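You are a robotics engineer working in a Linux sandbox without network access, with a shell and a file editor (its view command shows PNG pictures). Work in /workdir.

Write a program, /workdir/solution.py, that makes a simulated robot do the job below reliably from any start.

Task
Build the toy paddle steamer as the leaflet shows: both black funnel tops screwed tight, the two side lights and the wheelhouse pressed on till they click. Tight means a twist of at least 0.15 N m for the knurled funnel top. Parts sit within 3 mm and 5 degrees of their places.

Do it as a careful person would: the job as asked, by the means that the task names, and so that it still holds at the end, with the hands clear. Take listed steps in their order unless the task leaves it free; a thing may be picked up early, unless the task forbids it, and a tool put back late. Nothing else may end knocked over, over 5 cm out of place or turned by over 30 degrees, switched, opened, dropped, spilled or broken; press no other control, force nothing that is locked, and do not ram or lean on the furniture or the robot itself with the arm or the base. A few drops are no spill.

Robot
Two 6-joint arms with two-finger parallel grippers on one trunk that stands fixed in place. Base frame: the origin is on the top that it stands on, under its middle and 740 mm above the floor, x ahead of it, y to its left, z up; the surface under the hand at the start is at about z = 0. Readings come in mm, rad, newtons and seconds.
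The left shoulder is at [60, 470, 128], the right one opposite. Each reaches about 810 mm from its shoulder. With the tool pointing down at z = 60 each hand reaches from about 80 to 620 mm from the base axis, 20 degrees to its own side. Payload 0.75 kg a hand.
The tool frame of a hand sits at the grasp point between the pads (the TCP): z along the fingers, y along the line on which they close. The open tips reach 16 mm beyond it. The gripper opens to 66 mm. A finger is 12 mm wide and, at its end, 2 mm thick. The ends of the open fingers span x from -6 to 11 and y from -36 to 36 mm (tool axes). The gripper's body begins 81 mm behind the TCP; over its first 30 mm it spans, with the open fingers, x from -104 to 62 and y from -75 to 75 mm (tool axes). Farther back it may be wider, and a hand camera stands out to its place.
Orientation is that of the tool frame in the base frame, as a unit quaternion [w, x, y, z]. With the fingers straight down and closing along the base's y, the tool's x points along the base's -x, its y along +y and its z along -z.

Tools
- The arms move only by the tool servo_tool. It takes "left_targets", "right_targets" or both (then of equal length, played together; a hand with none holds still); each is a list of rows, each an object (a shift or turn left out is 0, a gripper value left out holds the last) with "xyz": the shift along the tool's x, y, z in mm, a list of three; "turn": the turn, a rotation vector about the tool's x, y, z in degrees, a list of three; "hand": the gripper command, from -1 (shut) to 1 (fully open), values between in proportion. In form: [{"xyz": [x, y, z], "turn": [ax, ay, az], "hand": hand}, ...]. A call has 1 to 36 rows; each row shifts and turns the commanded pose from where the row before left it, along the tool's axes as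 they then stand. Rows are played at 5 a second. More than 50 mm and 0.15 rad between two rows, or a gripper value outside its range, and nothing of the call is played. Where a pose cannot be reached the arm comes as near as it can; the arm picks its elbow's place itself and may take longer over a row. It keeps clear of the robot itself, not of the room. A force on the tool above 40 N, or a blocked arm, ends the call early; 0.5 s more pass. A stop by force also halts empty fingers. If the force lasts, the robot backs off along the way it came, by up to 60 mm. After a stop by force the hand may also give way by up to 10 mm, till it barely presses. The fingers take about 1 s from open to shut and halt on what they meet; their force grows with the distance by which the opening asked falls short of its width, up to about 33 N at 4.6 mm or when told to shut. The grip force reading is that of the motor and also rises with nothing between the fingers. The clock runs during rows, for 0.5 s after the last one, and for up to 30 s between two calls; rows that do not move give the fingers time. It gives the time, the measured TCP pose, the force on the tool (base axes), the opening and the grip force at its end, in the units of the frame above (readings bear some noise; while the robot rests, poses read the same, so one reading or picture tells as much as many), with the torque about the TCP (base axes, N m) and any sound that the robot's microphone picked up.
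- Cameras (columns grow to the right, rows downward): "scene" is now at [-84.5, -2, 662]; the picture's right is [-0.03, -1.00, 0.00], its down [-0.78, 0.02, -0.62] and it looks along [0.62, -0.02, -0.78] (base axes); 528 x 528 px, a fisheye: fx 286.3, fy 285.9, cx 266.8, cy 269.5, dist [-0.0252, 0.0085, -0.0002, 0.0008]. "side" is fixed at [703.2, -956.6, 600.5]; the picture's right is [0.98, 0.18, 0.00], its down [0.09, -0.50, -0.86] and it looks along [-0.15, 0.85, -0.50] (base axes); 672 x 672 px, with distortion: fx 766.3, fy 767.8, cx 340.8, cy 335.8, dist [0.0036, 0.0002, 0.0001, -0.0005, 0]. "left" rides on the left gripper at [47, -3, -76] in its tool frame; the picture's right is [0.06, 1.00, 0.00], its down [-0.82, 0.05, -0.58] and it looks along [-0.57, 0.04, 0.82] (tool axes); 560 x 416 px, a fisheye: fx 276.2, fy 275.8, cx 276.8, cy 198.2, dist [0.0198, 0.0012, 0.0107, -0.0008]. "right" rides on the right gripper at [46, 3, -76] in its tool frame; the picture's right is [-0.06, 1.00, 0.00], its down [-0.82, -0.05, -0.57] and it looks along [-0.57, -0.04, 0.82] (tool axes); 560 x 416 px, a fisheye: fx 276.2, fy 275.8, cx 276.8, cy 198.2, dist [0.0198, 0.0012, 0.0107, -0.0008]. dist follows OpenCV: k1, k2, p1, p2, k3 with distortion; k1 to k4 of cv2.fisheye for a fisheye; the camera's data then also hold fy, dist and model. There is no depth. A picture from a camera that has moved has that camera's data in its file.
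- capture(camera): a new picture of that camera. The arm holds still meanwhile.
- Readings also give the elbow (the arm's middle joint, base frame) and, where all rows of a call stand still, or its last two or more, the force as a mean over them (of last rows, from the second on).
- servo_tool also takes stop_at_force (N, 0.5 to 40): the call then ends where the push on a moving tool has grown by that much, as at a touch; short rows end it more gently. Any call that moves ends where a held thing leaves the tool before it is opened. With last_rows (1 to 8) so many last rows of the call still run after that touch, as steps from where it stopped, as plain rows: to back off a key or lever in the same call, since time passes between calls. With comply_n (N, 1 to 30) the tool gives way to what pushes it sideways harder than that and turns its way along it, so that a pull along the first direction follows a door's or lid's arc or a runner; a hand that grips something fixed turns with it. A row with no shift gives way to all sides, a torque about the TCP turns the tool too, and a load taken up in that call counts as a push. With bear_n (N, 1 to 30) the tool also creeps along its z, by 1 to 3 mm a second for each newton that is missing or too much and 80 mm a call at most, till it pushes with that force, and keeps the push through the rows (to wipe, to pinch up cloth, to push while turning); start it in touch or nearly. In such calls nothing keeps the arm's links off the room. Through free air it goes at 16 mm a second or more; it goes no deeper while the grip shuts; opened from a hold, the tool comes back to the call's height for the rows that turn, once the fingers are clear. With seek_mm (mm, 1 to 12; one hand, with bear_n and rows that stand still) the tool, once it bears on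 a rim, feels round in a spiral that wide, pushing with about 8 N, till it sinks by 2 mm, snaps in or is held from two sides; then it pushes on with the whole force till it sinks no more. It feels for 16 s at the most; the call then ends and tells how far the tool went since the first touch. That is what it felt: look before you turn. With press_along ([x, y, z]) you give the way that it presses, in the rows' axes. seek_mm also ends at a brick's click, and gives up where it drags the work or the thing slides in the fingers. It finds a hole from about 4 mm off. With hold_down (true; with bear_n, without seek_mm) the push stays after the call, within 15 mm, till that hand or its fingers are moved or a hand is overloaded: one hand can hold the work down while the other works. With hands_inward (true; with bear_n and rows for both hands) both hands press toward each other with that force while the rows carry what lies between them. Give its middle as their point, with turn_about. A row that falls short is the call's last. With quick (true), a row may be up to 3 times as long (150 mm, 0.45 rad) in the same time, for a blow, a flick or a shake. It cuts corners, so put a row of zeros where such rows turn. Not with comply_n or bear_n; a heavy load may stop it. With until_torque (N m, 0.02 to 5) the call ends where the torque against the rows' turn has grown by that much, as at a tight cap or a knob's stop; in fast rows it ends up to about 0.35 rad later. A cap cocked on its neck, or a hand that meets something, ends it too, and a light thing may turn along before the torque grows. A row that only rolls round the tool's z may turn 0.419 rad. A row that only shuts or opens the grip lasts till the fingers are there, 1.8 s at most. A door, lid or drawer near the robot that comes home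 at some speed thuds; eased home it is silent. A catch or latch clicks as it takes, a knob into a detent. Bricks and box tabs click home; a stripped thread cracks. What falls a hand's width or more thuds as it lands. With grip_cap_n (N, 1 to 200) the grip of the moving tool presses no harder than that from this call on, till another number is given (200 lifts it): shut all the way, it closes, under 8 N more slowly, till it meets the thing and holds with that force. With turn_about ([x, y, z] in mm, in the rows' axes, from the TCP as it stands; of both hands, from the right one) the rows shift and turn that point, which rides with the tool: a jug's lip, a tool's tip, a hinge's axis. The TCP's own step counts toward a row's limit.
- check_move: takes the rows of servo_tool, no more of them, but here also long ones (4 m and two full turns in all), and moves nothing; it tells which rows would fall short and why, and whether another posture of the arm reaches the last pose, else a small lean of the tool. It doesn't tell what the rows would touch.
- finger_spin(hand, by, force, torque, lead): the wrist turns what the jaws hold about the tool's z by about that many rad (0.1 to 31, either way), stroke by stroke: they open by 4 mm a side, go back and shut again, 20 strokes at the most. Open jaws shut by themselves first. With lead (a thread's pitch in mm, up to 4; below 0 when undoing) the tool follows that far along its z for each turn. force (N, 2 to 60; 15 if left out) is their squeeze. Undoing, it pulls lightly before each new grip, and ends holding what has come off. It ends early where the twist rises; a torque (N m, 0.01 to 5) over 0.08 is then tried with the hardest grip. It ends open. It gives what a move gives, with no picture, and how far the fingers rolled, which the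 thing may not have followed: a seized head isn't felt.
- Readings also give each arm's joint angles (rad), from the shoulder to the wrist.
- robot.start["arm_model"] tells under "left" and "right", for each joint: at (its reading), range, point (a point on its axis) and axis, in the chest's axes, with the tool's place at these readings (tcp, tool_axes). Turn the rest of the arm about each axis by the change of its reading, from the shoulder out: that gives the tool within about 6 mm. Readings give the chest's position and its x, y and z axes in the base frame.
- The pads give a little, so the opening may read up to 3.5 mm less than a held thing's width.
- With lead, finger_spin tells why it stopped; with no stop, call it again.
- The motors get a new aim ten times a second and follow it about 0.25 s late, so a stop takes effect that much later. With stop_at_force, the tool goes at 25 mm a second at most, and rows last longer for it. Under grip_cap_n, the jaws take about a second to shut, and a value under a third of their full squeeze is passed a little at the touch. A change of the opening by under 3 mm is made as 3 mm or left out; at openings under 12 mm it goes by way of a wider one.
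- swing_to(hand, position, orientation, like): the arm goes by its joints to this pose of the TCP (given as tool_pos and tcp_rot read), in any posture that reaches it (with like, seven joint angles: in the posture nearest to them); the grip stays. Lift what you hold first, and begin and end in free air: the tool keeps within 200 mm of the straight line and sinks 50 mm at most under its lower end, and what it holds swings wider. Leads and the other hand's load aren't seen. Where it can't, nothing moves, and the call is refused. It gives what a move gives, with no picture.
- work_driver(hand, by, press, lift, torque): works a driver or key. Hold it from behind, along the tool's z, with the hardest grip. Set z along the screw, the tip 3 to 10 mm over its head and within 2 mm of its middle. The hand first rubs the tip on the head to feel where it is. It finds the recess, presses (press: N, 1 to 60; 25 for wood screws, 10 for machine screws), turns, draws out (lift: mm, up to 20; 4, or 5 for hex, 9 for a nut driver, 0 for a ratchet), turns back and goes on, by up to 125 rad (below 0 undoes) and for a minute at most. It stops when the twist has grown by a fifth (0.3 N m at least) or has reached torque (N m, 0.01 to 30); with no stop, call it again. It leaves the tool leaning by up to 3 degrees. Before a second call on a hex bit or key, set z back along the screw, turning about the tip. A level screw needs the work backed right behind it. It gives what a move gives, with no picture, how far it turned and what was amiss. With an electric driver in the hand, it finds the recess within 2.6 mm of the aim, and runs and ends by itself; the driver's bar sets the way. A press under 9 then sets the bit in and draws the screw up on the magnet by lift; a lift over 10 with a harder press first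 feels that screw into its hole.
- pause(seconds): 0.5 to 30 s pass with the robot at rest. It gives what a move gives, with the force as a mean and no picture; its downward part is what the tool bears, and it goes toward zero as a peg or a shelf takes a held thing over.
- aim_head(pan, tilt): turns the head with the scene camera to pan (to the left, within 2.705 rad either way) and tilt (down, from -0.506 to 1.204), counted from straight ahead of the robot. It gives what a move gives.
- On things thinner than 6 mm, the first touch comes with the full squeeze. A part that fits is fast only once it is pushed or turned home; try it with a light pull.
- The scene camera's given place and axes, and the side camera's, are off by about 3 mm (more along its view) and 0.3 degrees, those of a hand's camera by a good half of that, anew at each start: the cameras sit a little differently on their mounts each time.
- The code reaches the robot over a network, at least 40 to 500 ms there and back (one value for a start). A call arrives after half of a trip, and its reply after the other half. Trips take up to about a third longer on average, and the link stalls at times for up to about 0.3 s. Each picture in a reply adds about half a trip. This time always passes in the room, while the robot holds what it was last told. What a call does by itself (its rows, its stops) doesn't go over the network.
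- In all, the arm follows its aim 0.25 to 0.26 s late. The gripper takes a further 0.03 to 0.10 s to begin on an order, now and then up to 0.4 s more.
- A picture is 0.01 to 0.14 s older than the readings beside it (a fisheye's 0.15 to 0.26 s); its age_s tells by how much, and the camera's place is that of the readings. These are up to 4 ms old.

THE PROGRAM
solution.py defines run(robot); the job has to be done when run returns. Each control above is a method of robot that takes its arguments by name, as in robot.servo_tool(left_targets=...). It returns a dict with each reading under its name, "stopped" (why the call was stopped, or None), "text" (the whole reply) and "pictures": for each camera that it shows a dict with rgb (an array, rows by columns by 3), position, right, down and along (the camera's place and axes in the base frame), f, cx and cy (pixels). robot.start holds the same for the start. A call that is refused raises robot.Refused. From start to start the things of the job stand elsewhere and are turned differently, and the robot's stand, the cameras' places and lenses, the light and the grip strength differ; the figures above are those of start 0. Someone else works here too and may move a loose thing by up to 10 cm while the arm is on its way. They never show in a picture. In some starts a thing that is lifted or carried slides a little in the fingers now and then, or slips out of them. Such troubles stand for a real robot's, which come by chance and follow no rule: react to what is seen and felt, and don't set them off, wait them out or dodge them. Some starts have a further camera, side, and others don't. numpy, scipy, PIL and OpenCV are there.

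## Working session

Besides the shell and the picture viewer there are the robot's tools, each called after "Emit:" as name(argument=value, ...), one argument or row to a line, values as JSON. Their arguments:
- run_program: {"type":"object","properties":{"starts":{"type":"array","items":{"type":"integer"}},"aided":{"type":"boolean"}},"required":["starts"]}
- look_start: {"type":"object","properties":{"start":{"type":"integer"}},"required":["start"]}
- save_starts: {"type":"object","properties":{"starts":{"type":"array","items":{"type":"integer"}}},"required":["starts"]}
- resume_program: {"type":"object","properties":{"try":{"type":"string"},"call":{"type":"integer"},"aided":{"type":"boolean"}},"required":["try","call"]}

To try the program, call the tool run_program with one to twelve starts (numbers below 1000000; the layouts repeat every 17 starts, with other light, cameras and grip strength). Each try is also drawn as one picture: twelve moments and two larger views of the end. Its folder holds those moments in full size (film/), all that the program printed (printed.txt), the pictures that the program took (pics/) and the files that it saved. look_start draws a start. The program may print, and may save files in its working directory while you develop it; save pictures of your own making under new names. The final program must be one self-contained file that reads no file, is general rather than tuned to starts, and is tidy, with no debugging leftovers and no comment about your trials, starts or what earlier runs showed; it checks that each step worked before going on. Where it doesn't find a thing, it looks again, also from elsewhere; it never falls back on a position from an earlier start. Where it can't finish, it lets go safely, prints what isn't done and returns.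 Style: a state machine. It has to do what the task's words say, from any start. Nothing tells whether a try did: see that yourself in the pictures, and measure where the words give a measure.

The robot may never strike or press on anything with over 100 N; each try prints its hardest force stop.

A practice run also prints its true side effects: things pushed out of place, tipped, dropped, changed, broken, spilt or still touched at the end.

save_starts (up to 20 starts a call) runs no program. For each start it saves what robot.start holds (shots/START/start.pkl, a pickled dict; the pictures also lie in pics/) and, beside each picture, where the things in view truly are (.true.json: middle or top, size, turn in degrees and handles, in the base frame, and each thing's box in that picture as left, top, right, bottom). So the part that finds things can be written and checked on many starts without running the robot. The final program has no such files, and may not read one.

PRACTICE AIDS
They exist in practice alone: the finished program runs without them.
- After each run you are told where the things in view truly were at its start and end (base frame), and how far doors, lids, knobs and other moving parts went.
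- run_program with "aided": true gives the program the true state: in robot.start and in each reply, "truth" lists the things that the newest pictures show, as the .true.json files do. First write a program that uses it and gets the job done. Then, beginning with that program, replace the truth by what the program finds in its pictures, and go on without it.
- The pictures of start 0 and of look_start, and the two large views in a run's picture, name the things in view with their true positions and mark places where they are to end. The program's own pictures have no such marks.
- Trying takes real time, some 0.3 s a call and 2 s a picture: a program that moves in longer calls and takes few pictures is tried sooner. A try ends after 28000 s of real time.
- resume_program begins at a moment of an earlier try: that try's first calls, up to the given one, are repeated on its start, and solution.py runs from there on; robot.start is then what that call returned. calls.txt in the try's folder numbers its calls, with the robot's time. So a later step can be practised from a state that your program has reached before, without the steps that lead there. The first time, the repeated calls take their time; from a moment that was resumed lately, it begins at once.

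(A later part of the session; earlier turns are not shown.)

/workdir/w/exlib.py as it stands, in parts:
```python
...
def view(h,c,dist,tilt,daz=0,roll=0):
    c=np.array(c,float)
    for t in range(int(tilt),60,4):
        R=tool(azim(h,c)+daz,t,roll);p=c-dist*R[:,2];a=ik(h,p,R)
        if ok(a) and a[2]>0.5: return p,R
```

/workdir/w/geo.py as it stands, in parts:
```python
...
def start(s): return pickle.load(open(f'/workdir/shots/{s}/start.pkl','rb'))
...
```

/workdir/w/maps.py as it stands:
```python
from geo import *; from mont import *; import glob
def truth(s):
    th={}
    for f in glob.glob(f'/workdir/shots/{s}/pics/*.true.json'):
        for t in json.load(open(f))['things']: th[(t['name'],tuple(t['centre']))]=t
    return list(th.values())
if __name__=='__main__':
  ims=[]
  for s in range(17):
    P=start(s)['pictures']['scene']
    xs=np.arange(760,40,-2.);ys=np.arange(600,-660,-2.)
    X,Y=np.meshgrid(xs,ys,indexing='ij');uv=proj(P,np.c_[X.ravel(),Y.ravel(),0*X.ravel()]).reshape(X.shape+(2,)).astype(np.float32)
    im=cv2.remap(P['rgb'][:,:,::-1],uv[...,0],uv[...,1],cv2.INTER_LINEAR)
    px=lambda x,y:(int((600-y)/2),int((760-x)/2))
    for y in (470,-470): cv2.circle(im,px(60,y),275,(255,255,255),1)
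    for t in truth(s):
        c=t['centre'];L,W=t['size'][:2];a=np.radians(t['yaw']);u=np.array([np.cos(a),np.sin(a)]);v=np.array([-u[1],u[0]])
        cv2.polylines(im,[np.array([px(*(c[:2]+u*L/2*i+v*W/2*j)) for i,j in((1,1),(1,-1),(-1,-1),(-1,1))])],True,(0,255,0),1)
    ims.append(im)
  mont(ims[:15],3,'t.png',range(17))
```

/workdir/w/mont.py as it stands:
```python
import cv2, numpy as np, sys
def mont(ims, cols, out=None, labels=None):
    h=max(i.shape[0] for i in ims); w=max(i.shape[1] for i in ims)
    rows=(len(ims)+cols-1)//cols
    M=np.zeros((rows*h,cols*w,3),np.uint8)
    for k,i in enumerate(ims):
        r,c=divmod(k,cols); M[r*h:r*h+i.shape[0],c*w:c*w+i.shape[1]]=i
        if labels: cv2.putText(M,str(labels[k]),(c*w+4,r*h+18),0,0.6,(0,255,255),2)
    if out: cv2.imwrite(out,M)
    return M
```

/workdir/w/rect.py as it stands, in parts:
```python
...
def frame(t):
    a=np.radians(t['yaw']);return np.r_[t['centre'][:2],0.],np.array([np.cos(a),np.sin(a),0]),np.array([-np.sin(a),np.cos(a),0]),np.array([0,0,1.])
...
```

View /workdir/w/t.png

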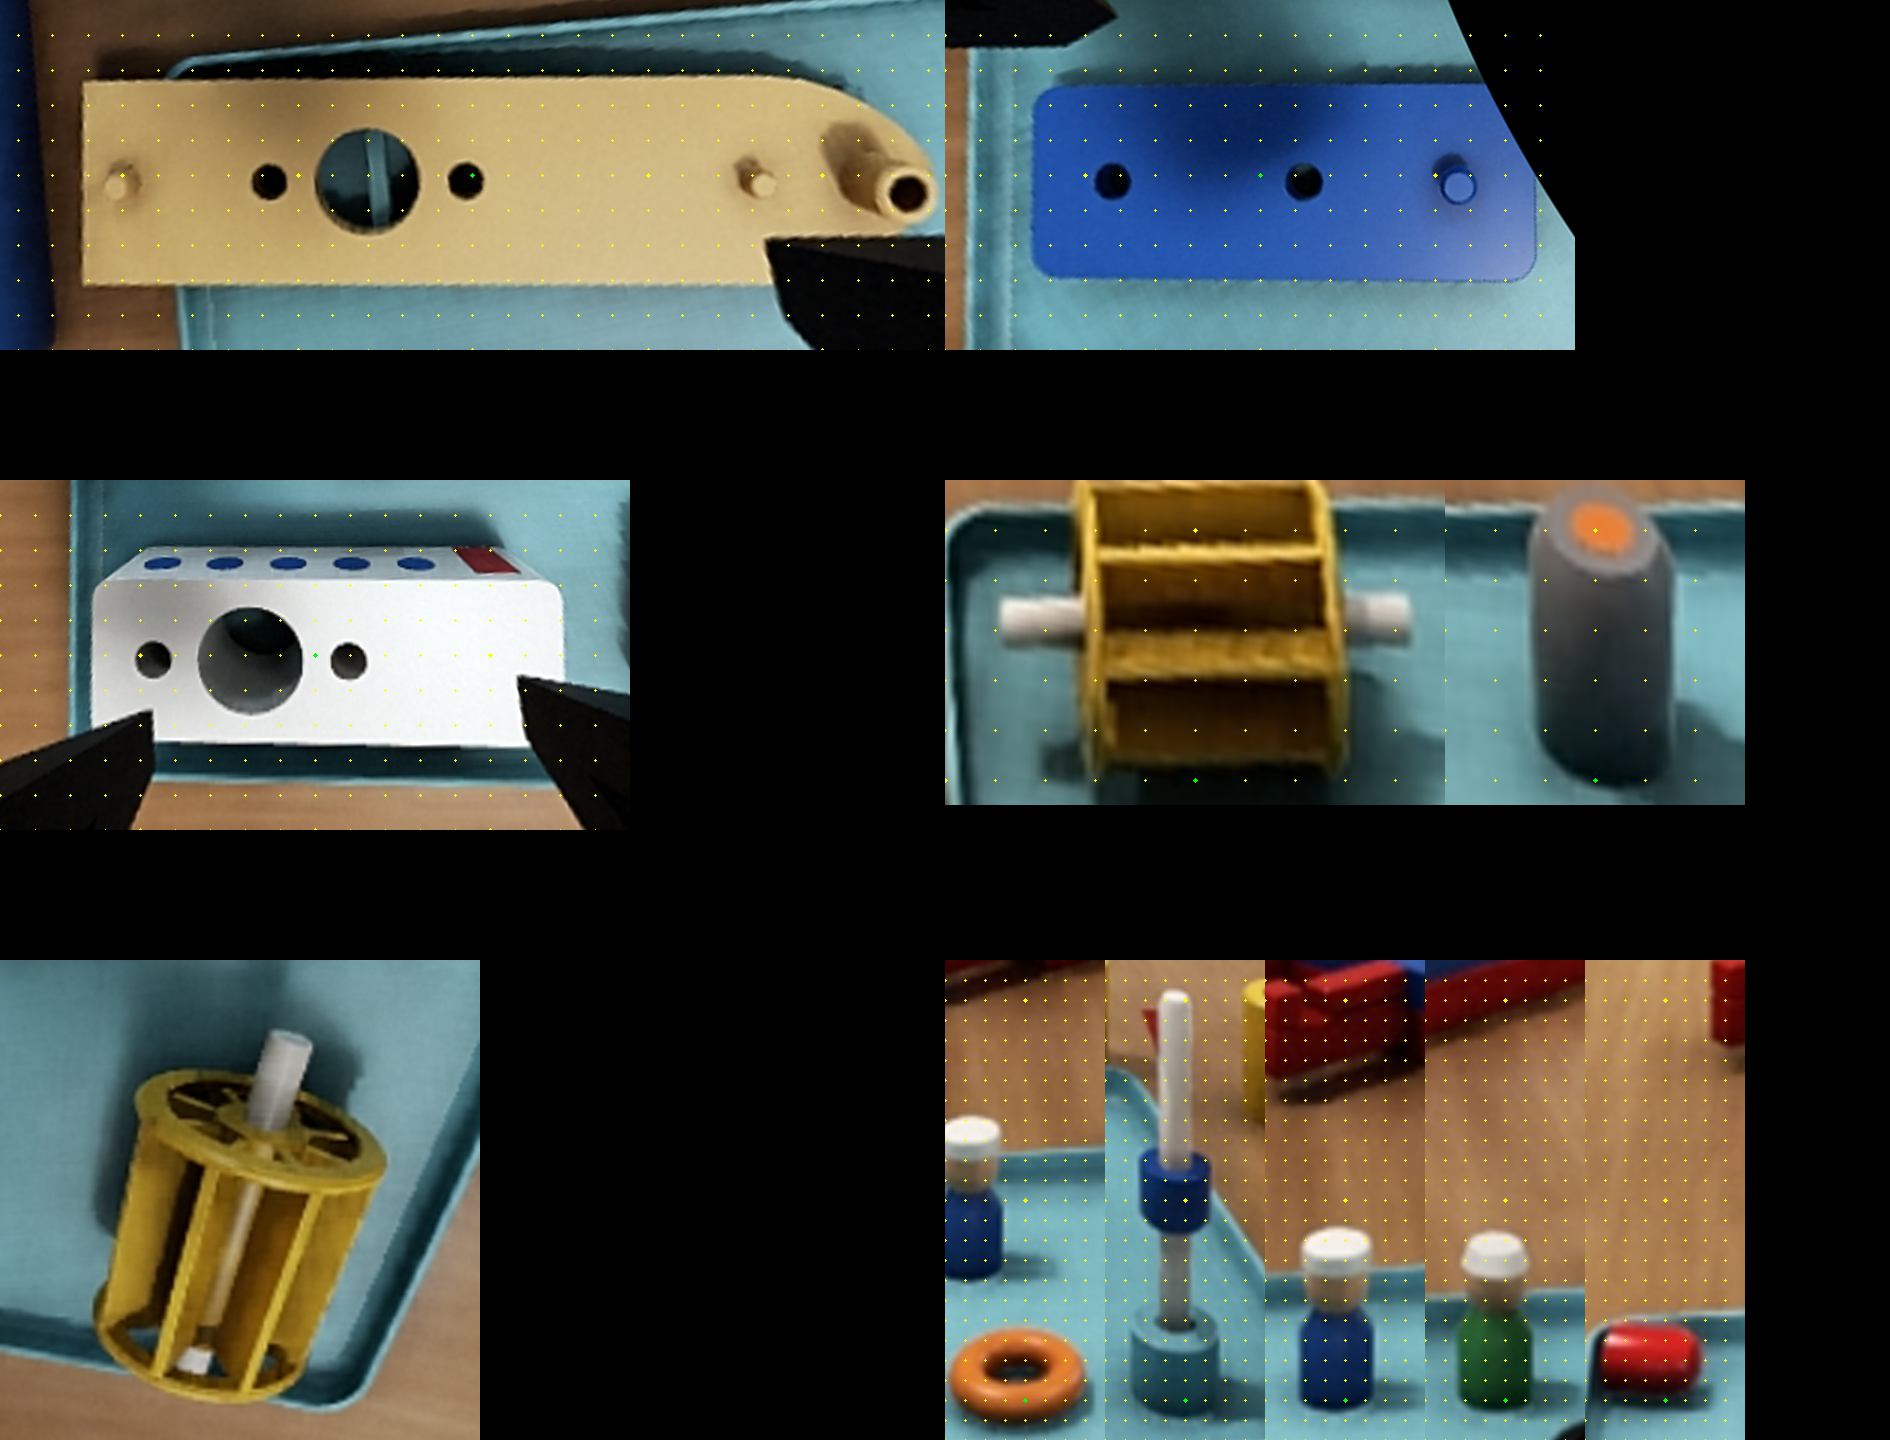

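```bash
mkdir -p /workdir/src; cd /workdir/src; cat > a_math.py <<'E'
import numpy as np
import cv2
from scipy.spatial.transform import Rotation


# ---------------------------------------------------------------------------
# Rigid motions (mm and rad; a pose is a 4 x 4 matrix, a twist is shift + turn)
# ---------------------------------------------------------------------------

rad = np.radians
UP = np.array([0.0, 0.0, 1.0])


def unit(v):
    return v / np.maximum(np.linalg.norm(v, axis=-1, keepdims=True), 1e-12)


def norm(v):
    return float(np.linalg.norm(v))


def wrap(angle):
    return (angle + np.pi) % (2 * np.pi) - np.pi


def rot(vector):
    return cv2.Rodrigues(np.asarray(vector, float))[0]


def rotvec(matrix):
    return Rotation.from_matrix(matrix).as_rotvec()


def rot_y(a):
    c, s = np.cos(a), np.sin(a)
    return np.array([[c, 0, s], [0, 1, 0], [-s, 0, c]])


def rot_z(a):
    c, s = np.cos(a), np.sin(a)
    return np.array([[c, -s, 0], [s, c, 0], [0, 0, 1]])


def pose(place=(0, 0, 0), axes=None):
    T = np.eye(4)
    T[:3, 3] = place
    if axes is not None:
        T[:3, :3] = axes
    return T


def inverse(T):
    return pose(-T[:3, :3].T @ T[:3, 3], T[:3, :3].T)


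def apply(T, points):
    return np.asarray(points, float) @ T[:3, :3].T + T[:3, 3]


def shifted(T, shift):
    return pose(T[:3, 3] + shift, T[:3, :3])


def nudged(T, twist):
    """T shifted, and turned about its own origin, in its parent's axes."""
    return pose(T[:3, 3] + twist[:3], rot(twist[3:]) @ T[:3, :3])


def difference(A, B):
    """The twist that nudges B into A."""
    return np.r_[A[:3, 3] - B[:3, 3], rotvec(A[:3, :3] @ B[:3, :3].T)]


def heading(v):
    return float(np.arctan2(v[1], v[0]))


def twist_map(axes, origin):
    """Takes a twist about origin, given in axes, to one about the base origin."""
    M = np.zeros((6, 6))
    M[:3, :3] = M[3:, 3:] = axes
    M[:3, 3:] = np.cross(origin, axes.T).T
    return M
E
cat > c_shape.py <<'E'


# ---------------------------------------------------------------------------
# Solids: what a ray meets, and which edges a camera can see
# ---------------------------------------------------------------------------

class Hits:
    """The nearest surface along each of a bundle of rays."""

    def __init__(self, count):
        self.depth = np.full(count, np.inf)
        self.paint = np.full(count, ANY)
        self.solid = np.zeros(count, np.int64)
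        self.rise = np.zeros(count)

    def take(self, rays, depth, paint, solid, rise):
        nearer = depth < self.depth[rays]
        rays = rays[nearer]
        self.depth[rays] = depth[nearer]
        self.paint[rays] = paint[nearer]
        self.solid[rays] = solid
        self.rise[rays] = rise[nearer]


def circle(x, y, z, radius, spacing=2.0):
    """Points, tangents and outward directions round a level circle."""
    count = int(np.clip(2 * np.pi * radius / spacing, 12, 48))
    a = np.arange(count) * 2 * np.pi / count
    out = np.c_[np.cos(a), np.sin(a), np.zeros(count)]
    return out * radius + [x, y, z], np.cross(UP, out), out


def edge_rows(points, tangent, face_a, face_b, crease):
    """One row for each edge point; a crease also shows with both faces in view."""
    columns = [np.broadcast_to(v, points.shape) for v in (points, tangent, face_a, face_b)]
    return np.hstack(columns + [np.full((len(points), 1), float(crease))])


def facing_edges(rows, eye):
    sight = eye - rows[:, :3]
    a = (sight * rows[:, 6:9]).sum(1) > 0
    b = (sight * rows[:, 9:12]).sum(1) > 0
    return (a != b) | (a & b & (rows[:, 12] > 0))


class Prism:
    """An upright convex prism; spots are round holes or marks on its top."""

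    def __init__(self, outline, low, high, paint, spots=(), rims=(True, True), spacing=4.0):
        self.outline = np.array(outline, float)
        self.low, self.high, self.paint, self.spots = low, high, paint, spots
        corners = np.c_[self.outline, np.zeros(len(outline))]
        sides = np.roll(corners, -1, 0) - corners
        normals = np.cross(unit(sides), UP)
        self.normals = np.vstack([normals, UP, -UP])
        self.offsets = np.r_[(normals * corners).sum(1), high, -low]
        self.centre = np.r_[(self.outline.min(0) + self.outline.max(0)) / 2, (low + high) / 2]
        self.radius = np.linalg.norm(corners + high * UP - self.centre, axis=1).max()
        rows = []
        for i, (corner, side, normal) in enumerate(zip(corners, sides, normals)):
            along = corner + np.outer(spread(norm(side), spacing), side)
            if rims[0]:
                rows.append(edge_rows(along + low * UP, unit(side), -UP, normal, False))
            if rims[1]:
                rows.append(edge_rows(along + high * UP, unit(side), UP, normal, True))
            upward = corner + np.outer(low + spread(high - low, spacing) * (high - low), UP)
            rows.append(edge_rows(upward, UP, normal, normals[i - 1], False))
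        for x, y, radius, _ in spots:
            points, tangents, _ = circle(x, y, high, radius)
            rows.append(edge_rows(points, tangents, UP, UP, True))
        self.rows = np.vstack(rows)

    def edges(self, eye):
        return self.rows[:, :6], facing_edges(self.rows, eye)

    def meet(self, eye, rays):
        slope = rays @ self.normals.T
        depth = (self.offsets - self.normals @ eye) / np.where(slope == 0, 1e-12, slope)
        entering = np.where(slope < 0, depth, -np.inf)
        face = entering.argmax(1)
        near = entering.max(1)
        far = np.where(slope >= 0, depth, np.inf).min(1)
        paint = np.full(len(rays), self.paint)
        where = eye[:2] + near[:, None] * rays[:, :2]
        for x, y, radius, spot in self.spots:
            inside = np.hypot(where[:, 0] - x, where[:, 1] - y) < radius
            paint[inside & (face == len(self.outline))] = spot
        return np.where((near < far) & (near > 0), near, np.inf), paint, self.normals[face, 2]


class Lathe:
    """An upright solid of revolution; its profile lists (radius, z, paint) from below."""

    def __init__(self, profile, x=0.0, y=0.0, spacing=2.0):
        self.axis = np.array([x, y, 0.0])
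        table = np.array(profile, float)
        self.start, self.end = table[:-1, :2], table[1:, :2]
        self.paints = table[1:, 2].astype(int)
        self.run = unit(self.end - self.start)
        self.normal = np.c_[self.run[:, 1], -self.run[:, 0]]
        self.low, self.high = table[:, 1].min(), table[:, 1].max()
        self.width = table[:, 0].max()
        self.centre = np.array([x, y, (self.low + self.high) / 2])
        self.radius = np.hypot(self.width, (self.high - self.low) / 2)
        rows = []
        for i in range(1, len(self.start)):
            points, tangents, out = circle(x, y, self.start[i, 1], self.start[i, 0], spacing)
            a, b = (out * n[0] + UP * n[1] for n in self.normal[i - 1:i + 1])
            sharp = self.normal[i - 1] @ self.normal[i] < 0.3
            rows.append(edge_rows(points, tangents, a, b, sharp or self.paints[i - 1] != self.paints[i]))
        self.rows = np.vstack(rows)
        walls = [(i, s) for i in np.flatnonzero(self.normal[:, 0] > 0.2)
                 for s in spread(norm(self.end[i] - self.start[i]), spacing)]
        self.wall = np.array([i for i, _ in walls])
        self.wall_points = np.array([self.start[i] + s * (self.end[i] - self.start[i]) for i, s in walls])

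    def edges(self, eye):
        local = eye - self.axis
        (r, z), (a, b) = self.wall_points.T, self.normal[self.wall].T
        cosine = (a * r - b * (local[2] - z)) / (a * max(norm(local[:2]), 1e-6))
        found, seen = [self.rows[:, :6]], [facing_edges(self.rows, eye)]
        for side in (-1, 1):
            angle = heading(local) + side * np.arccos(np.clip(cosine, -1, 1))
            out = np.c_[np.cos(angle), np.sin(angle), np.zeros(len(r))]
            run = self.run[self.wall]
            found.append(np.hstack([self.axis + out * r[:, None] + np.outer(z, UP),
                                    out * run[:, :1] + UP * run[:, 1:]]))
            seen.append(np.abs(cosine) < 0.95)
        return np.vstack(found), np.concatenate(seen)

    def meet(self, eye, rays):
        o = eye - self.axis
        a, b = self.normal.T
        level = (self.normal * self.start).sum(1) - b * o[2]
        dz = rays[:, 2:]
        qa = a * a * (rays[:, :2] ** 2).sum(1, keepdims=True) - (b * dz) ** 2
        qb = a * a * (rays[:, :2] @ o[:2])[:, None] + level * b * dz
        square = qb * qb - qa * (a * a * (o[:2] @ o[:2]) - level ** 2)
        flat = np.abs(a) < 1e-6
        root = np.sqrt(np.where(flat, 0, np.where(square < 0, np.nan, square)))
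        qa = np.where(qa == 0, 1e-12, qa)
        depth = np.stack([(-qb - root) / qa, (-qb + root) / qa])
        dr = np.hypot(o[0] + depth * rays[:, :1], o[1] + depth * rays[:, 1:2]) - self.start[:, 0]
        dh = o[2] + depth * dz - self.start[:, 1]
        along = dr * self.run[:, 0] + dh * self.run[:, 1]
        good = ((along >= 0) & (along <= np.linalg.norm(self.end - self.start, axis=1))
                & (np.abs(dr * a + dh * b) < 0.01) & (depth > 0))
        depth = np.where(good, depth, np.inf).min(0)
        face = depth.argmin(1)
        return depth.min(1), self.paints[face], b[face]


def spread(length, spacing):
    """Evenly spaced fractions of a length."""
    count = max(1, int(length / spacing + 0.37))
    return (np.arange(count) + 0.5) / count


def cast(placed, eye, rays):
    """Follows rays from the eye to the table or to the (solids, pose) pairs on it."""
    hits = Hits(len(rays))
    depth = -eye[2] / np.minimum(rays[:, 2], -1e-9)
    ground = eye + depth[:, None] * rays
    on_table = (ground[:, 0] < TABLE_DEPTH) & (ground[:, 0] > 0) & (np.abs(ground[:, 1]) < 700)
    hits.depth[on_table], hits.paint[on_table], hits.rise[on_table] = depth[on_table], WOOD, 1
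    for index, (solids, T) in enumerate(placed):
        local_eye, local_rays = apply(inverse(T), eye), rays @ T[:3, :3]
        for number, solid in enumerate(solids):
            to_centre = solid.centre - local_eye
            near = np.flatnonzero(to_centre @ to_centre - (local_rays @ to_centre) ** 2 < solid.radius ** 2 + 1)
            if len(near):
                depth, paint, rise = solid.meet(local_eye, local_rays[near])
                hits.take(near, depth, paint, 100 * (index + 1) + number, rise * T[2, 2])
    return hits
E
cat > b_colour.py <<'E'


# ---------------------------------------------------------------------------
# Colours and pictures
# ---------------------------------------------------------------------------

(ANY, HOLE, UNSEEN, WOOD, TEAL, BLUE, RED, YELLOW, TAN, GREEN, ORANGE,
 WHITE, GREY, BLACK, SKIN) = range(15)

# For each paint: hue and its leeway (degrees), saturation range, brightness range.
PAINTS = {
    WOOD: (27, 7, 0.30, 0.65, 0.15, 0.90),
    TEAL: (187, 10, 0.20, 0.75, 0.12, 1.00),
    BLUE: (222, 10, 0.40, 1.00, 0.12, 1.00),
    RED: (358, 9, 0.55, 1.00, 0.15, 1.00),
    YELLOW: (47, 6, 0.58, 1.00, 0.20, 1.00),
    TAN: (41, 5, 0.30, 0.62, 0.30, 1.00),
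    GREEN: (128, 22, 0.45, 1.00, 0.10, 1.00),
    ORANGE: (25, 8, 0.68, 1.00, 0.30, 1.00),
    WHITE: (0, 180, 0.00, 0.20, 0.35, 1.00),
    GREY: (0, 180, 0.00, 0.25, 0.15, 0.65),
    BLACK: (0, 180, 0.00, 1.00, 0.00, 0.22),
    SKIN: (28, 8, 0.25, 0.55, 0.30, 1.00),
}
TABLE_DEPTH = 700


class Picture:
    """One picture, with its lens and with how well each pixel matches each paint."""

    def __init__(self, data, gain=(1, 1, 1)):
        self.raw = data["rgb"].astype(np.float32) / 255
        self.height, self.width = self.raw.shape[:2]
        self.focal = np.array([data["f"], data.get("fy", data["f"])])
        self.centre = np.array([data["cx"], data["cy"]])
        self.dist = np.array(data["dist"], float)
        u, _, vt = np.linalg.svd(np.array([data["right"], data["down"], data["along"]], float).T)
        self.read_pose = pose(data["position"], u @ vt)
        self.balance(gain)

    def balance(self, gain):
        self.rgb = cv2.GaussianBlur(self.raw, (0, 0), 0.6) * np.float32(gain)
        hue, saturation, value = cv2.split(cv2.cvtColor(self.rgb, cv2.COLOR_RGB2HSV))
        grain = 0.012 / (value + 0.01)
        self.match = np.zeros((SKIN + 1, self.height, self.width), np.float32)
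        for paint, (middle, leeway, pale, vivid, dark, bright) in PAINTS.items():
            off_hue = np.abs((hue - middle + 180) % 360 - 180) - leeway
            off = (np.maximum(off_hue, 0) / (3 + 60 * grain / (saturation + 0.05))) ** 2
            off += (np.maximum(np.maximum(pale - saturation, saturation - vivid), 0) / (0.06 + grain)) ** 2
            off += (np.maximum(dark - value, 0) / (0.2 * dark + 0.001)) ** 2
            if bright < 1:
                off += (np.maximum(value - bright, 0) / 0.07) ** 2
            self.match[paint] = np.exp(-0.5 * off)

    def bend(self, angle):
        square = angle * angle
        k = self.dist
        return angle * (1 + square * (k[0] + square * (k[1] + square * (k[2] + square * k[3]))))

    def project(self, points):
        """Pixels of points given in the camera's frame."""
        radius = np.maximum(np.hypot(points[..., 0], points[..., 1]), 1e-9)
        scale = self.bend(np.minimum(np.arctan2(radius, points[..., 2]), 1.6)) / radius
        return points[..., :2] * scale[..., None] * self.focal + self.centre

    def rays(self, pixels):
        """Unit rays through pixels, in the camera's frame."""
        flat = (np.asarray(pixels, float) - self.centre) / self.focal
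        bent = np.maximum(np.linalg.norm(flat, axis=-1, keepdims=True), 1e-9)
        angles = np.linspace(0, 1.6, 400)
        angle = np.interp(bent, self.bend(angles), angles)
        return np.concatenate([flat / bent * np.sin(angle), np.cos(angle)], -1)

    def inside(self, pixels, margin=4):
        u, v = pixels[..., 0], pixels[..., 1]
        return ((u > margin) & (v > margin) & (u < self.width - 1 - margin) & (v < self.height - 1 - margin)
                & (np.linalg.norm((pixels - self.centre) / self.focal, axis=-1) < 1.05))

    def matches(self, paint, pixels):
        u = np.clip(np.rint(pixels[..., 0]).astype(int), 0, self.width - 1)
        v = np.clip(np.rint(pixels[..., 1]).astype(int), 0, self.height - 1)
        return self.match[paint, v, u]

    def colours(self, pixels):
        pixels = pixels.astype(np.float32)
        return cv2.remap(self.rgb, pixels[..., 0], pixels[..., 1], cv2.INTER_CUBIC, borderMode=cv2.BORDER_REPLICATE)
E
cat > ../w/shapes.py <<'E'
from core import *
def mirror(half): return [(x,-y) for x,y in half]+[(x,y) for x,y in half[::-1] if y>0]
def box(x0,x1,y0,y1): return [(x0,y0),(x1,y0),(x1,y1),(x0,y1)]
def rounded(x0,x1,w,r):
    a=np.linspace(0,np.pi/2,4)
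    return mirror([(x0+r-r*np.cos(t),w-r+r*np.sin(t)) for t in a]+[(x1-r+r*np.sin(t),w-r+r*np.cos(t)) for t in a])
def rod(r,z0,z1,p,x=0,y=0,c=0.01,sp=2.0): return Lathe([(0,z0,p),(r,z0,p),(r,z1-c,p),(r-c,z1,p),(0,z1,p)] if c>0.02 else [(0,z0,p),(r,z0,p),(r,z1,p),(0,z1,p)],x,y,sp)
P0=dict(
hull=dict(stern=-88,w=50,top=34,mid=18,inset=1,x0=55,y1=49,y2=45.5,y3=39,y4=29,y5=19,y6=11,tip=172,hole=15,ring=10,px=58,py=40,pr=3.3,ph=43,rod=4.5,rx=28,rtop=122,tr=4,ttop=135,fy0=28,fy1=42,fend=-146,fz0=6,fz1=22,fz2=30,n0=-134,n1=-124),
deck=dict(stern=-81,w=29,t=6,x0=110,y1=27,y2=23,y3=16,y4=9,tip=159,hole=15,rh=5.2,aft=-70,fore=109,pr=3.5,ph=14,sx=144,sr=8,si=5,sh=28),
cabin=dict(x0=-45,x1=89,w=23,r=6,h=34,hole=15,rh=5.2),
roof=dict(x0=-51,x1=95,w=28,r=8,t=7,rh=5.2,px=70,pr=4.5,ph=18),
boiler=dict(r=14,z1=35,r2=10,h=41,dot=6.5),
wheel=dict(r=23.5,l=26,ar=4.5,al=41),
funnel=dict(r=11.7,h=40,c=1,bore=5.2),
top=dict(r=14.2,h=16,c=1),
light=dict(r=8,bore=3.6,z1=15,r2=6.8,z2=20.5,r3=4,h=23),
ring=dict(R=12.5,r=4.5),
house=dict(r=16,z1=11,z2=22,z3=25,R=18,z4=28,r5=9,h=31),
captain=dict(r=9.5,z1=15,rn=6,z2=22,rh=7.5,z3=32,rc=8.5,rt=8.5,h=38),
sailor=dict(r=9.5,z1=15,rn=6,z2=22,rh=7.5,z3=32,rc=8.3,rt=6,h=38),
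mast=dict(r=4,R=9,z1=45,z2=59,h=100),
tray_l=dict(x=135,y=102,h=14,wall=3,r=12),
tray_r=dict(x=155,y=140,h=14,wall=3,r=12),
)
class D(dict): __getattr__=dict.__getitem__
def build(name,p):
    p=D(p)
    if name=='hull':
        half=np.array([(p.stern,p.w),(p.x0,p.w),(75,p.y1),(95,p.y2),(117,p.y3),(140,p.y4),(156,p.y5),(165,p.y6),(p.tip,0)])
        o=np.array(mirror(half));o2=o-np.c_[np.where(o[:,0]>150,1,np.where(o[:,0]<-80,-1,0)),np.sign(o[:,1])]*p.inset
        S=[Prism(o,p.mid,p.top,BLUE,[(0,0,p.hole,HOLE),(p.px,p.py,p.ring,RED),(p.px,-p.py,p.ring,GREEN)]),Prism(o2,0,p.mid,RED,rims=(True,False))]
        for s in (-1,1):
            y0,y1=sorted((s*p.fy0,s*p.fy1))
            S+=[Prism(box(p.fend,p.stern,y0,y1),p.fz0,p.fz1,RED,rims=(True,False)),Prism(box(p.fend,p.n0,y0,y1),p.fz1,p.fz2,RED,rims=(False,True)),Prism(box(p.n1,p.stern,y0,y1),p.fz1,p.fz2,RED,rims=(False,True))]
            S+=[rod(p.pr,p.top,p.ph,WHITE,p.px,s*p.py),Lathe([(0,p.top,WHITE),(p.rod,p.top,WHITE),(p.rod,p.rtop,WHITE),(p.tr,p.rtop+1,WHITE),(p.tr,p.ttop-1,WHITE),(p.tr-1,p.ttop,WHITE),(0,p.ttop,WHITE)],s*p.rx,0,3)]
        return S
    if name=='deck':
        o=mirror([(p.stern,p.w),(p.x0,p.w),(124,p.y1),(135,p.y2),(147,p.y3),(154,p.y4),(p.tip,0)])
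        return [Prism(o,0,p.t,TAN,[(0,0,p.hole,HOLE),(-28,0,p.rh,HOLE),(28,0,p.rh,HOLE)]),rod(p.pr,p.t,p.ph,TAN,p.aft),rod(p.pr,p.t,p.ph,TAN,p.fore),
                Lathe([(0,p.t,TAN),(p.sr,p.t,TAN),(p.sr,p.sh,TAN),(p.si,p.sh,TAN),(0,p.sh,HOLE)],p.sx)]
    if name=='cabin': return [Prism(rounded(p.x0,p.x1,p.w,p.r),0,p.h,WHITE,[(0,0,p.hole,HOLE),(-28,0,p.rh,HOLE),(28,0,p.rh,HOLE)])]
    if name=='roof': return [Prism(rounded(p.x0,p.x1,p.w,p.r),0,p.t,BLUE,[(-28,0,p.rh,HOLE),(28,0,p.rh,HOLE)]),rod(p.pr,p.t,p.ph,BLUE,p.px)]
    if name=='boiler': return [Lathe([(0,0,GREY),(p.r,0,GREY),(p.r,p.z1,GREY),(p.r2,p.h,GREY),(p.dot,p.h,GREY),(0,p.h,ORANGE)])]
    if name=='wheel': return [rod(p.r,-p.l,p.l,YELLOW,sp=3),rod(p.ar,p.l,p.al,WHITE),rod(p.ar,-p.al,-p.l,WHITE)]
    if name=='funnel': return [Lathe([(0,0,YELLOW),(p.r,0,YELLOW),(p.r,p.h-p.c,YELLOW),(p.r-p.c,p.h,YELLOW),(p.bore,p.h,YELLOW),(0,p.h,HOLE)])]
    if name=='top': return [rod(p.r,0,p.h,BLACK,c=p.c)]
    if name in('red','green'):
        c=RED if name=='red' else GREEN
        return [Lathe([(0,0,HOLE),(p.bore,0,HOLE),(p.r,0,c),(p.r,p.z1,c),(p.r2,p.z2,c),(p.r3,p.h,c),(0,p.h,c)],spacing=1.5)]
    if name=='ring': return [Lathe([(p.R+p.r*np.sin(a),p.r-p.r*np.cos(a),ORANGE) for a in np.linspace(0,2*np.pi,17)])]
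    if name=='house': return [Lathe([(0,0,WHITE),(p.r,0,WHITE),(p.r,p.z1,WHITE),(p.r,p.z2,BLUE),(p.r,p.z3,WHITE),(p.R,p.z3,RED),(p.R,p.z4,RED),(p.r5,p.h,RED),(0,p.h,RED)])]
    if name in('captain','sailor'):
        c=BLUE if name=='captain' else GREEN
        return [Lathe([(0,0,c),(p.r,0,c),(p.r,p.z1,c),(p.rn,p.z2,c),(p.rh,p.z2+3,SKIN),(p.rh,p.z3,SKIN),(p.rc,p.z3,WHITE),(p.rt,p.h,WHITE),(0,p.h,WHITE)])]
    if name=='mast': return [Lathe([(0,0,WHITE),(p.r,0,WHITE),(p.r,p.z1,WHITE),(p.R,p.z1,BLUE),(p.R,p.z2,BLUE),(p.r,p.z2,BLUE),(p.r,p.h-1,WHITE),(p.r-1,p.h,WHITE),(0,p.h,WHITE)])]
    if name.startswith('tray'):
        return [Prism(rounded(-p.x,p.x,p.y,p.r),0,4,TEAL,rims=(True,False),spacing=6)]+[Prism(box(*b),4,p.h,TEAL,rims=(False,True),spacing=6) for b in ((-p.x+p.r,p.x-p.r,-p.y,-p.y+p.wall),(-p.x+p.r,p.x-p.r,p.y-p.wall,p.y),(-p.x,-p.x+p.wall,-p.y+p.r,p.y-p.r),(p.x-p.wall,p.x,-p.y+p.r,p.y-p.r))]
E
cat > d_edges.py <<'E'


# ---------------------------------------------------------------------------
# Edges: where a model says they are, and where the picture has them
# ---------------------------------------------------------------------------

class Outline:
    """The visible edge points of one placed body, with the paint on either side."""

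    def __init__(self, picture, camera, placed, index, side=1.6):
        solids, T = placed[index]
        self.picture = picture
        eye = camera[:3, 3]
        local_eye = apply(inverse(T), eye)
        found = [solid.edges(local_eye) for solid in solids]
        rows = np.vstack([rows for rows, _ in found])
        owner = np.concatenate([np.full(len(seen), 100 * (index + 1) + n) for n, (_, seen) in enumerate(found)])
        to_camera = inverse(camera) @ T
        points = apply(to_camera, rows[:, :3])
        pixels = picture.project(points)
        run = picture.project(points + 0.1 * rows[:, 3:] @ to_camera[:3, :3].T) - pixels
        across = unit(run[:, ::-1] * [1, -1])
        keep = np.flatnonzero(np.concatenate([seen for _, seen in found]) & picture.inside(pixels))
        probes = np.vstack([pixels[keep] - side * across[keep], pixels[keep] + side * across[keep]])
        hits = cast(placed, eye, picture.rays(probes) @ camera[:3, :3].T)
        depth, paint, solid, rise = (v.reshape(2, -1) for v in (hits.depth, hits.paint, hits.solid, hits.rise))
        distance = np.linalg.norm(points[keep], axis=1)
        own = solid == owner[keep]
        hidden = (depth < distance - np.where(own, 12, 2.5)).any(0) | (paint == UNSEEN).any(0)
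        self.in_view = int((own.any(0) & ~hidden).sum())
        shaded = own.all(0) & (np.abs(rise[0] - rise[1]) > 0.7) & (paint[0] > UNSEEN)
        useful = own.any(0) & ~hidden & ((paint[0] != paint[1]) | shaded) & (paint.max(0) > UNSEEN)
        cells = np.c_[pixels[keep] // 2.5, paint.T][useful]
        chosen = np.flatnonzero(useful)[np.unique(cells, axis=0, return_index=True)[1]]
        self.index = keep[chosen]
        self.points = rows[self.index, :3]
        self.pixels, self.across = pixels[self.index], across[self.index]
        self.paint, self.own = paint[:, chosen], own[:, chosen]
        self.step = np.where(self.paint[0] == self.paint[1], np.sign(rise[1] - rise[0])[chosen], 0)

    def __len__(self):
        return len(self.index)

    def agreement(self, pixels, side):
        """How well the paints on both sides fit, for edges at pixels (..., point, 2)."""
        at = [pixels - side * self.across, pixels + side * self.across]
        fit = 1.0
        for a, b in ((0, 1), (1, 0)):
            match = self.picture.matches(self.paint[a], at[a])
            unlike = 1 - self.picture.matches(self.paint[b], at[a])
            known = self.paint[a] > UNSEEN
            other = np.where(self.own[a] | (self.paint[a] == self.paint[b]), match, np.maximum(match, 0.4 * unlike))
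            fit = fit * np.where(known, other, np.where(self.paint[a] == HOLE, 0.6 + 0.4 * unlike, unlike))
        return fit

    def measure(self, reach):
        """Offsets of the picture's edges along the normals, and how sure each is."""
        steps = np.arange(-reach - 1.5, reach + 1.6, 0.5)
        line = self.pixels + steps[:, None, None] * self.across
        run = self.across[:, ::-1] * [0.8, -0.8]
        strip = sum(self.picture.colours(line + k * run) for k in (-1, 0, 1)) / 3
        change = strip[2:] - strip[:-2]
        strength = np.linalg.norm(change, axis=2) / np.sqrt(strip[1:-1].max(2) + 0.15)
        darker_hole = (self.paint[0] == HOLE) * 1.0 - (self.paint[1] == HOLE)
        wanted = np.where(np.maximum(*self.paint) == WHITE, self.step + darker_hole, self.step)
        before, middle, after = strength[:-2], strength[1:-1], strength[2:]
        peak = (middle > before) & (middle >= after) & (change[1:-1].sum(2) * wanted >= 0)
        offsets = steps[2:-2, None] + 0.25 * (before - after) / np.minimum(before - 2 * middle + after, -1e-9)
        sure = peak * middle ** 2 / (middle ** 2 + 0.06 ** 2) * self.agreement(line[2:-2], 2.0)
        best = (sure * np.exp(-0.5 * (steps[2:-2, None] / reach) ** 2)).argmax(0)
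        column = np.arange(len(self))
        sure = sure[best, column]
        return np.where(sure > 0.15, offsets[best, column], 0), np.where(sure > 0.15, sure, 0)
E
cat > ../w/core.py <<'E'
import glob,os
for _f in ['a_math','b_colour','c_shape','d_edges']:
    exec(compile(open(f'/workdir/src/{_f}.py').read(),_f+'.py','exec'))
np.set_printoptions(precision=2,suppress=True,linewidth=200)
E
cd ../w; cat > ba.py <<'E'
"""offline bundle adjustment: cameras free, objects near truth, shape parameters optional"""
from shapes import *
import pickle,sys,json,os
from maps import truth
from mont import mont
NAMES={'steamer hull':'hull','toy boiler':'boiler','paddle wheel':'wheel','steamer deck':'deck','steamer cabin':'cabin','cabin roof':'roof','steamer funnel':'funnel','life ring':'ring','flag mast':'mast','toy captain':'captain','toy sailor':'sailor','knurled funnel top':'top','red side light':'red','green side light':'green'}
PAR=json.load(open('par.json')) if os.path.exists('par.json') else P0
key=lambda n:'light' if n in('red','green') else n
def objects(s,tr=None):
    O=[]
    for t in (tr or truth(s)):
        n=NAMES[t['name']];c=np.array(t['centre']);R=rot_z(rad(t['yaw']));z0=t['foot_top_z'][0]
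        sig=[.5,.5,.05,1e-4,1e-4,.008]
        if t['tilt']==90:
            R=R@rot_y(np.pi/2);T=pose(c-R[:,2]*(0 if n=='wheel' else 11.5),R);sig=[1,1,.5,1e-4,1e-4,.05]
            if n=='wheel': T=pose(c,rot_z(rad(t['yaw']-90))@rot_y(np.pi/2))
        else:
            off={'hull':13,'deck':39,'cabin':22,'roof':22}.get(n,0);T=pose(np.r_[c[:2],z0]-R[:,0]*off,R)
            if off: sig[:2]=[1.,1.]
            if n=='deck' or t['tilt']: sig[2:5]=[2+t['tilt'],.01+rad(t['tilt']),.01+rad(t['tilt'])];T[2,3]+=t['tilt']
        O.append(dict(n=n,T=T,T0=T.copy(),sig=np.array(sig)))
    m=[o for o in O if o['n']=='mast'][0]['T'];w=[o for o in O if o['n']=='wheel'][0]['T']
    O.append(dict(n='tray_l',T=pose(m[:3,3]*[1,1,0]+[96,-52,0]),sig=np.array([5,5,.05,1e-4,1e-4,.02])))
    R=rot_z(heading(w[:3,2]));O.append(dict(n='tray_r',T=pose(w[:3,3]*[1,1,0]+R@[-102,-92,0],R),sig=np.array([5,5,.05,1e-4,1e-4,.02])))
    for o in O: o.setdefault('T0',o['T'].copy())
    return O
def jac(pic,C,X,across):
    Ci=inverse(C);c=apply(Ci,X);u=pic.project(c)
    g=np.stack([((pic.project(c+d)-u)*across).sum(1) for d in np.eye(3)*.01],1)*100@C[:3,:3].T
    return np.hstack([g,np.cross(X,g)])
def draw(pic,outs,k=2):
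    im=cv2.resize((np.clip(pic.raw,0,1)[:,:,::-1]*255).astype(np.uint8),None,fx=k,fy=k,interpolation=cv2.INTER_CUBIC)
    for o,d,w in outs:
        for p,dd,ww in zip(o.pixels,d,w):
            cv2.circle(im,tuple(int(round(v*k+(k-1)/2)) for v in p),1,(0,0,255) if ww==0 else (0,255,0) if abs(dd)<.7 else (255,0,255),-1)
    return im
def coarse(pic,C,placed,sig=0.05):
    outs=[(Outline(pic,C,placed,i),placed[i][1]) for i in range(len(placed))];outs=[o for o in outs if len(o[0])]
    rng=np.random.default_rng(0);mu=np.zeros(6);S=np.diag([4,4,4,sig,sig,sig])**2;piv=C[:3,3]+C[:3,2]*100
    for side in (5,4,3,2.5,2):
        d=rng.multivariate_normal(mu,S,400);sc=0
        Cs=np.array([inverse(pose(piv+x[:3],rot(x[3:]))@pose(-piv)@C) for x in d])
        for o,T in outs:
            X=apply(T,o.points);px=pic.project(np.einsum('kij,nj->kni',Cs[:,:3,:3],X)+Cs[:,None,:3,3]);sc=sc+(o.agreement(px,side)*(o.step==0)).sum(1)
        b=d[np.argsort(-sc)[:25]];mu=b.mean(0);S=np.cov(b.T)+S*.05
    return pose(piv+mu[:3],rot(mu[3:]))@pose(-piv)@C
E
cat > t2.py <<'E'
from ba import *
import time
L=pickle.load(open('../runs/004_start0/log.pkl','rb'));O=objects(0)
placed=[(build(o['n'],PAR[key(o['n'])]),o['T']) for o in O];ims=[]
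caps=[l for l in L if l[0]=='capture' and l[1]['camera']!='scene']
for l in [caps[i] for i in (0,1,2,3,16,20)]:
    t=time.time();pic=Picture(l[2]['pictures'][l[1]['camera']]);C=coarse(pic,pic.read_pose,placed)
    outs=[Outline(pic,C,placed,i) for i in range(len(O))];outs=[(o,)+o.measure(4) for o in outs if len(o)]
    ims.append(draw(pic,outs)[:560,150:1000]);print(difference(C,pic.read_pose)*[1,1,1,57,57,57],time.time()-t)
mont(ims,2,'t.png')
E
python3 t2.py
```

```text
[-1.36 -0.86 -3.05 -2.45 -0.56  0.71] 0.8558270931243896
[ 1.03  3.44  3.31 -2.42  1.31 -0.93] 0.6523182392120361
[ 0.09 -1.37 -2.24 -2.39 -0.23  1.42] 0.9374613761901855
[ 1.    0.72 -1.05 -2.46  0.62 -0.24] 0.7541830539703369
[-3.81  2.75 -5.34 -2.69  0.8   0.83] 0.5598022937774658
[-6.24 -0.34 -4.1  -1.76 -0.28 -1.64] 0.69093918800354
```

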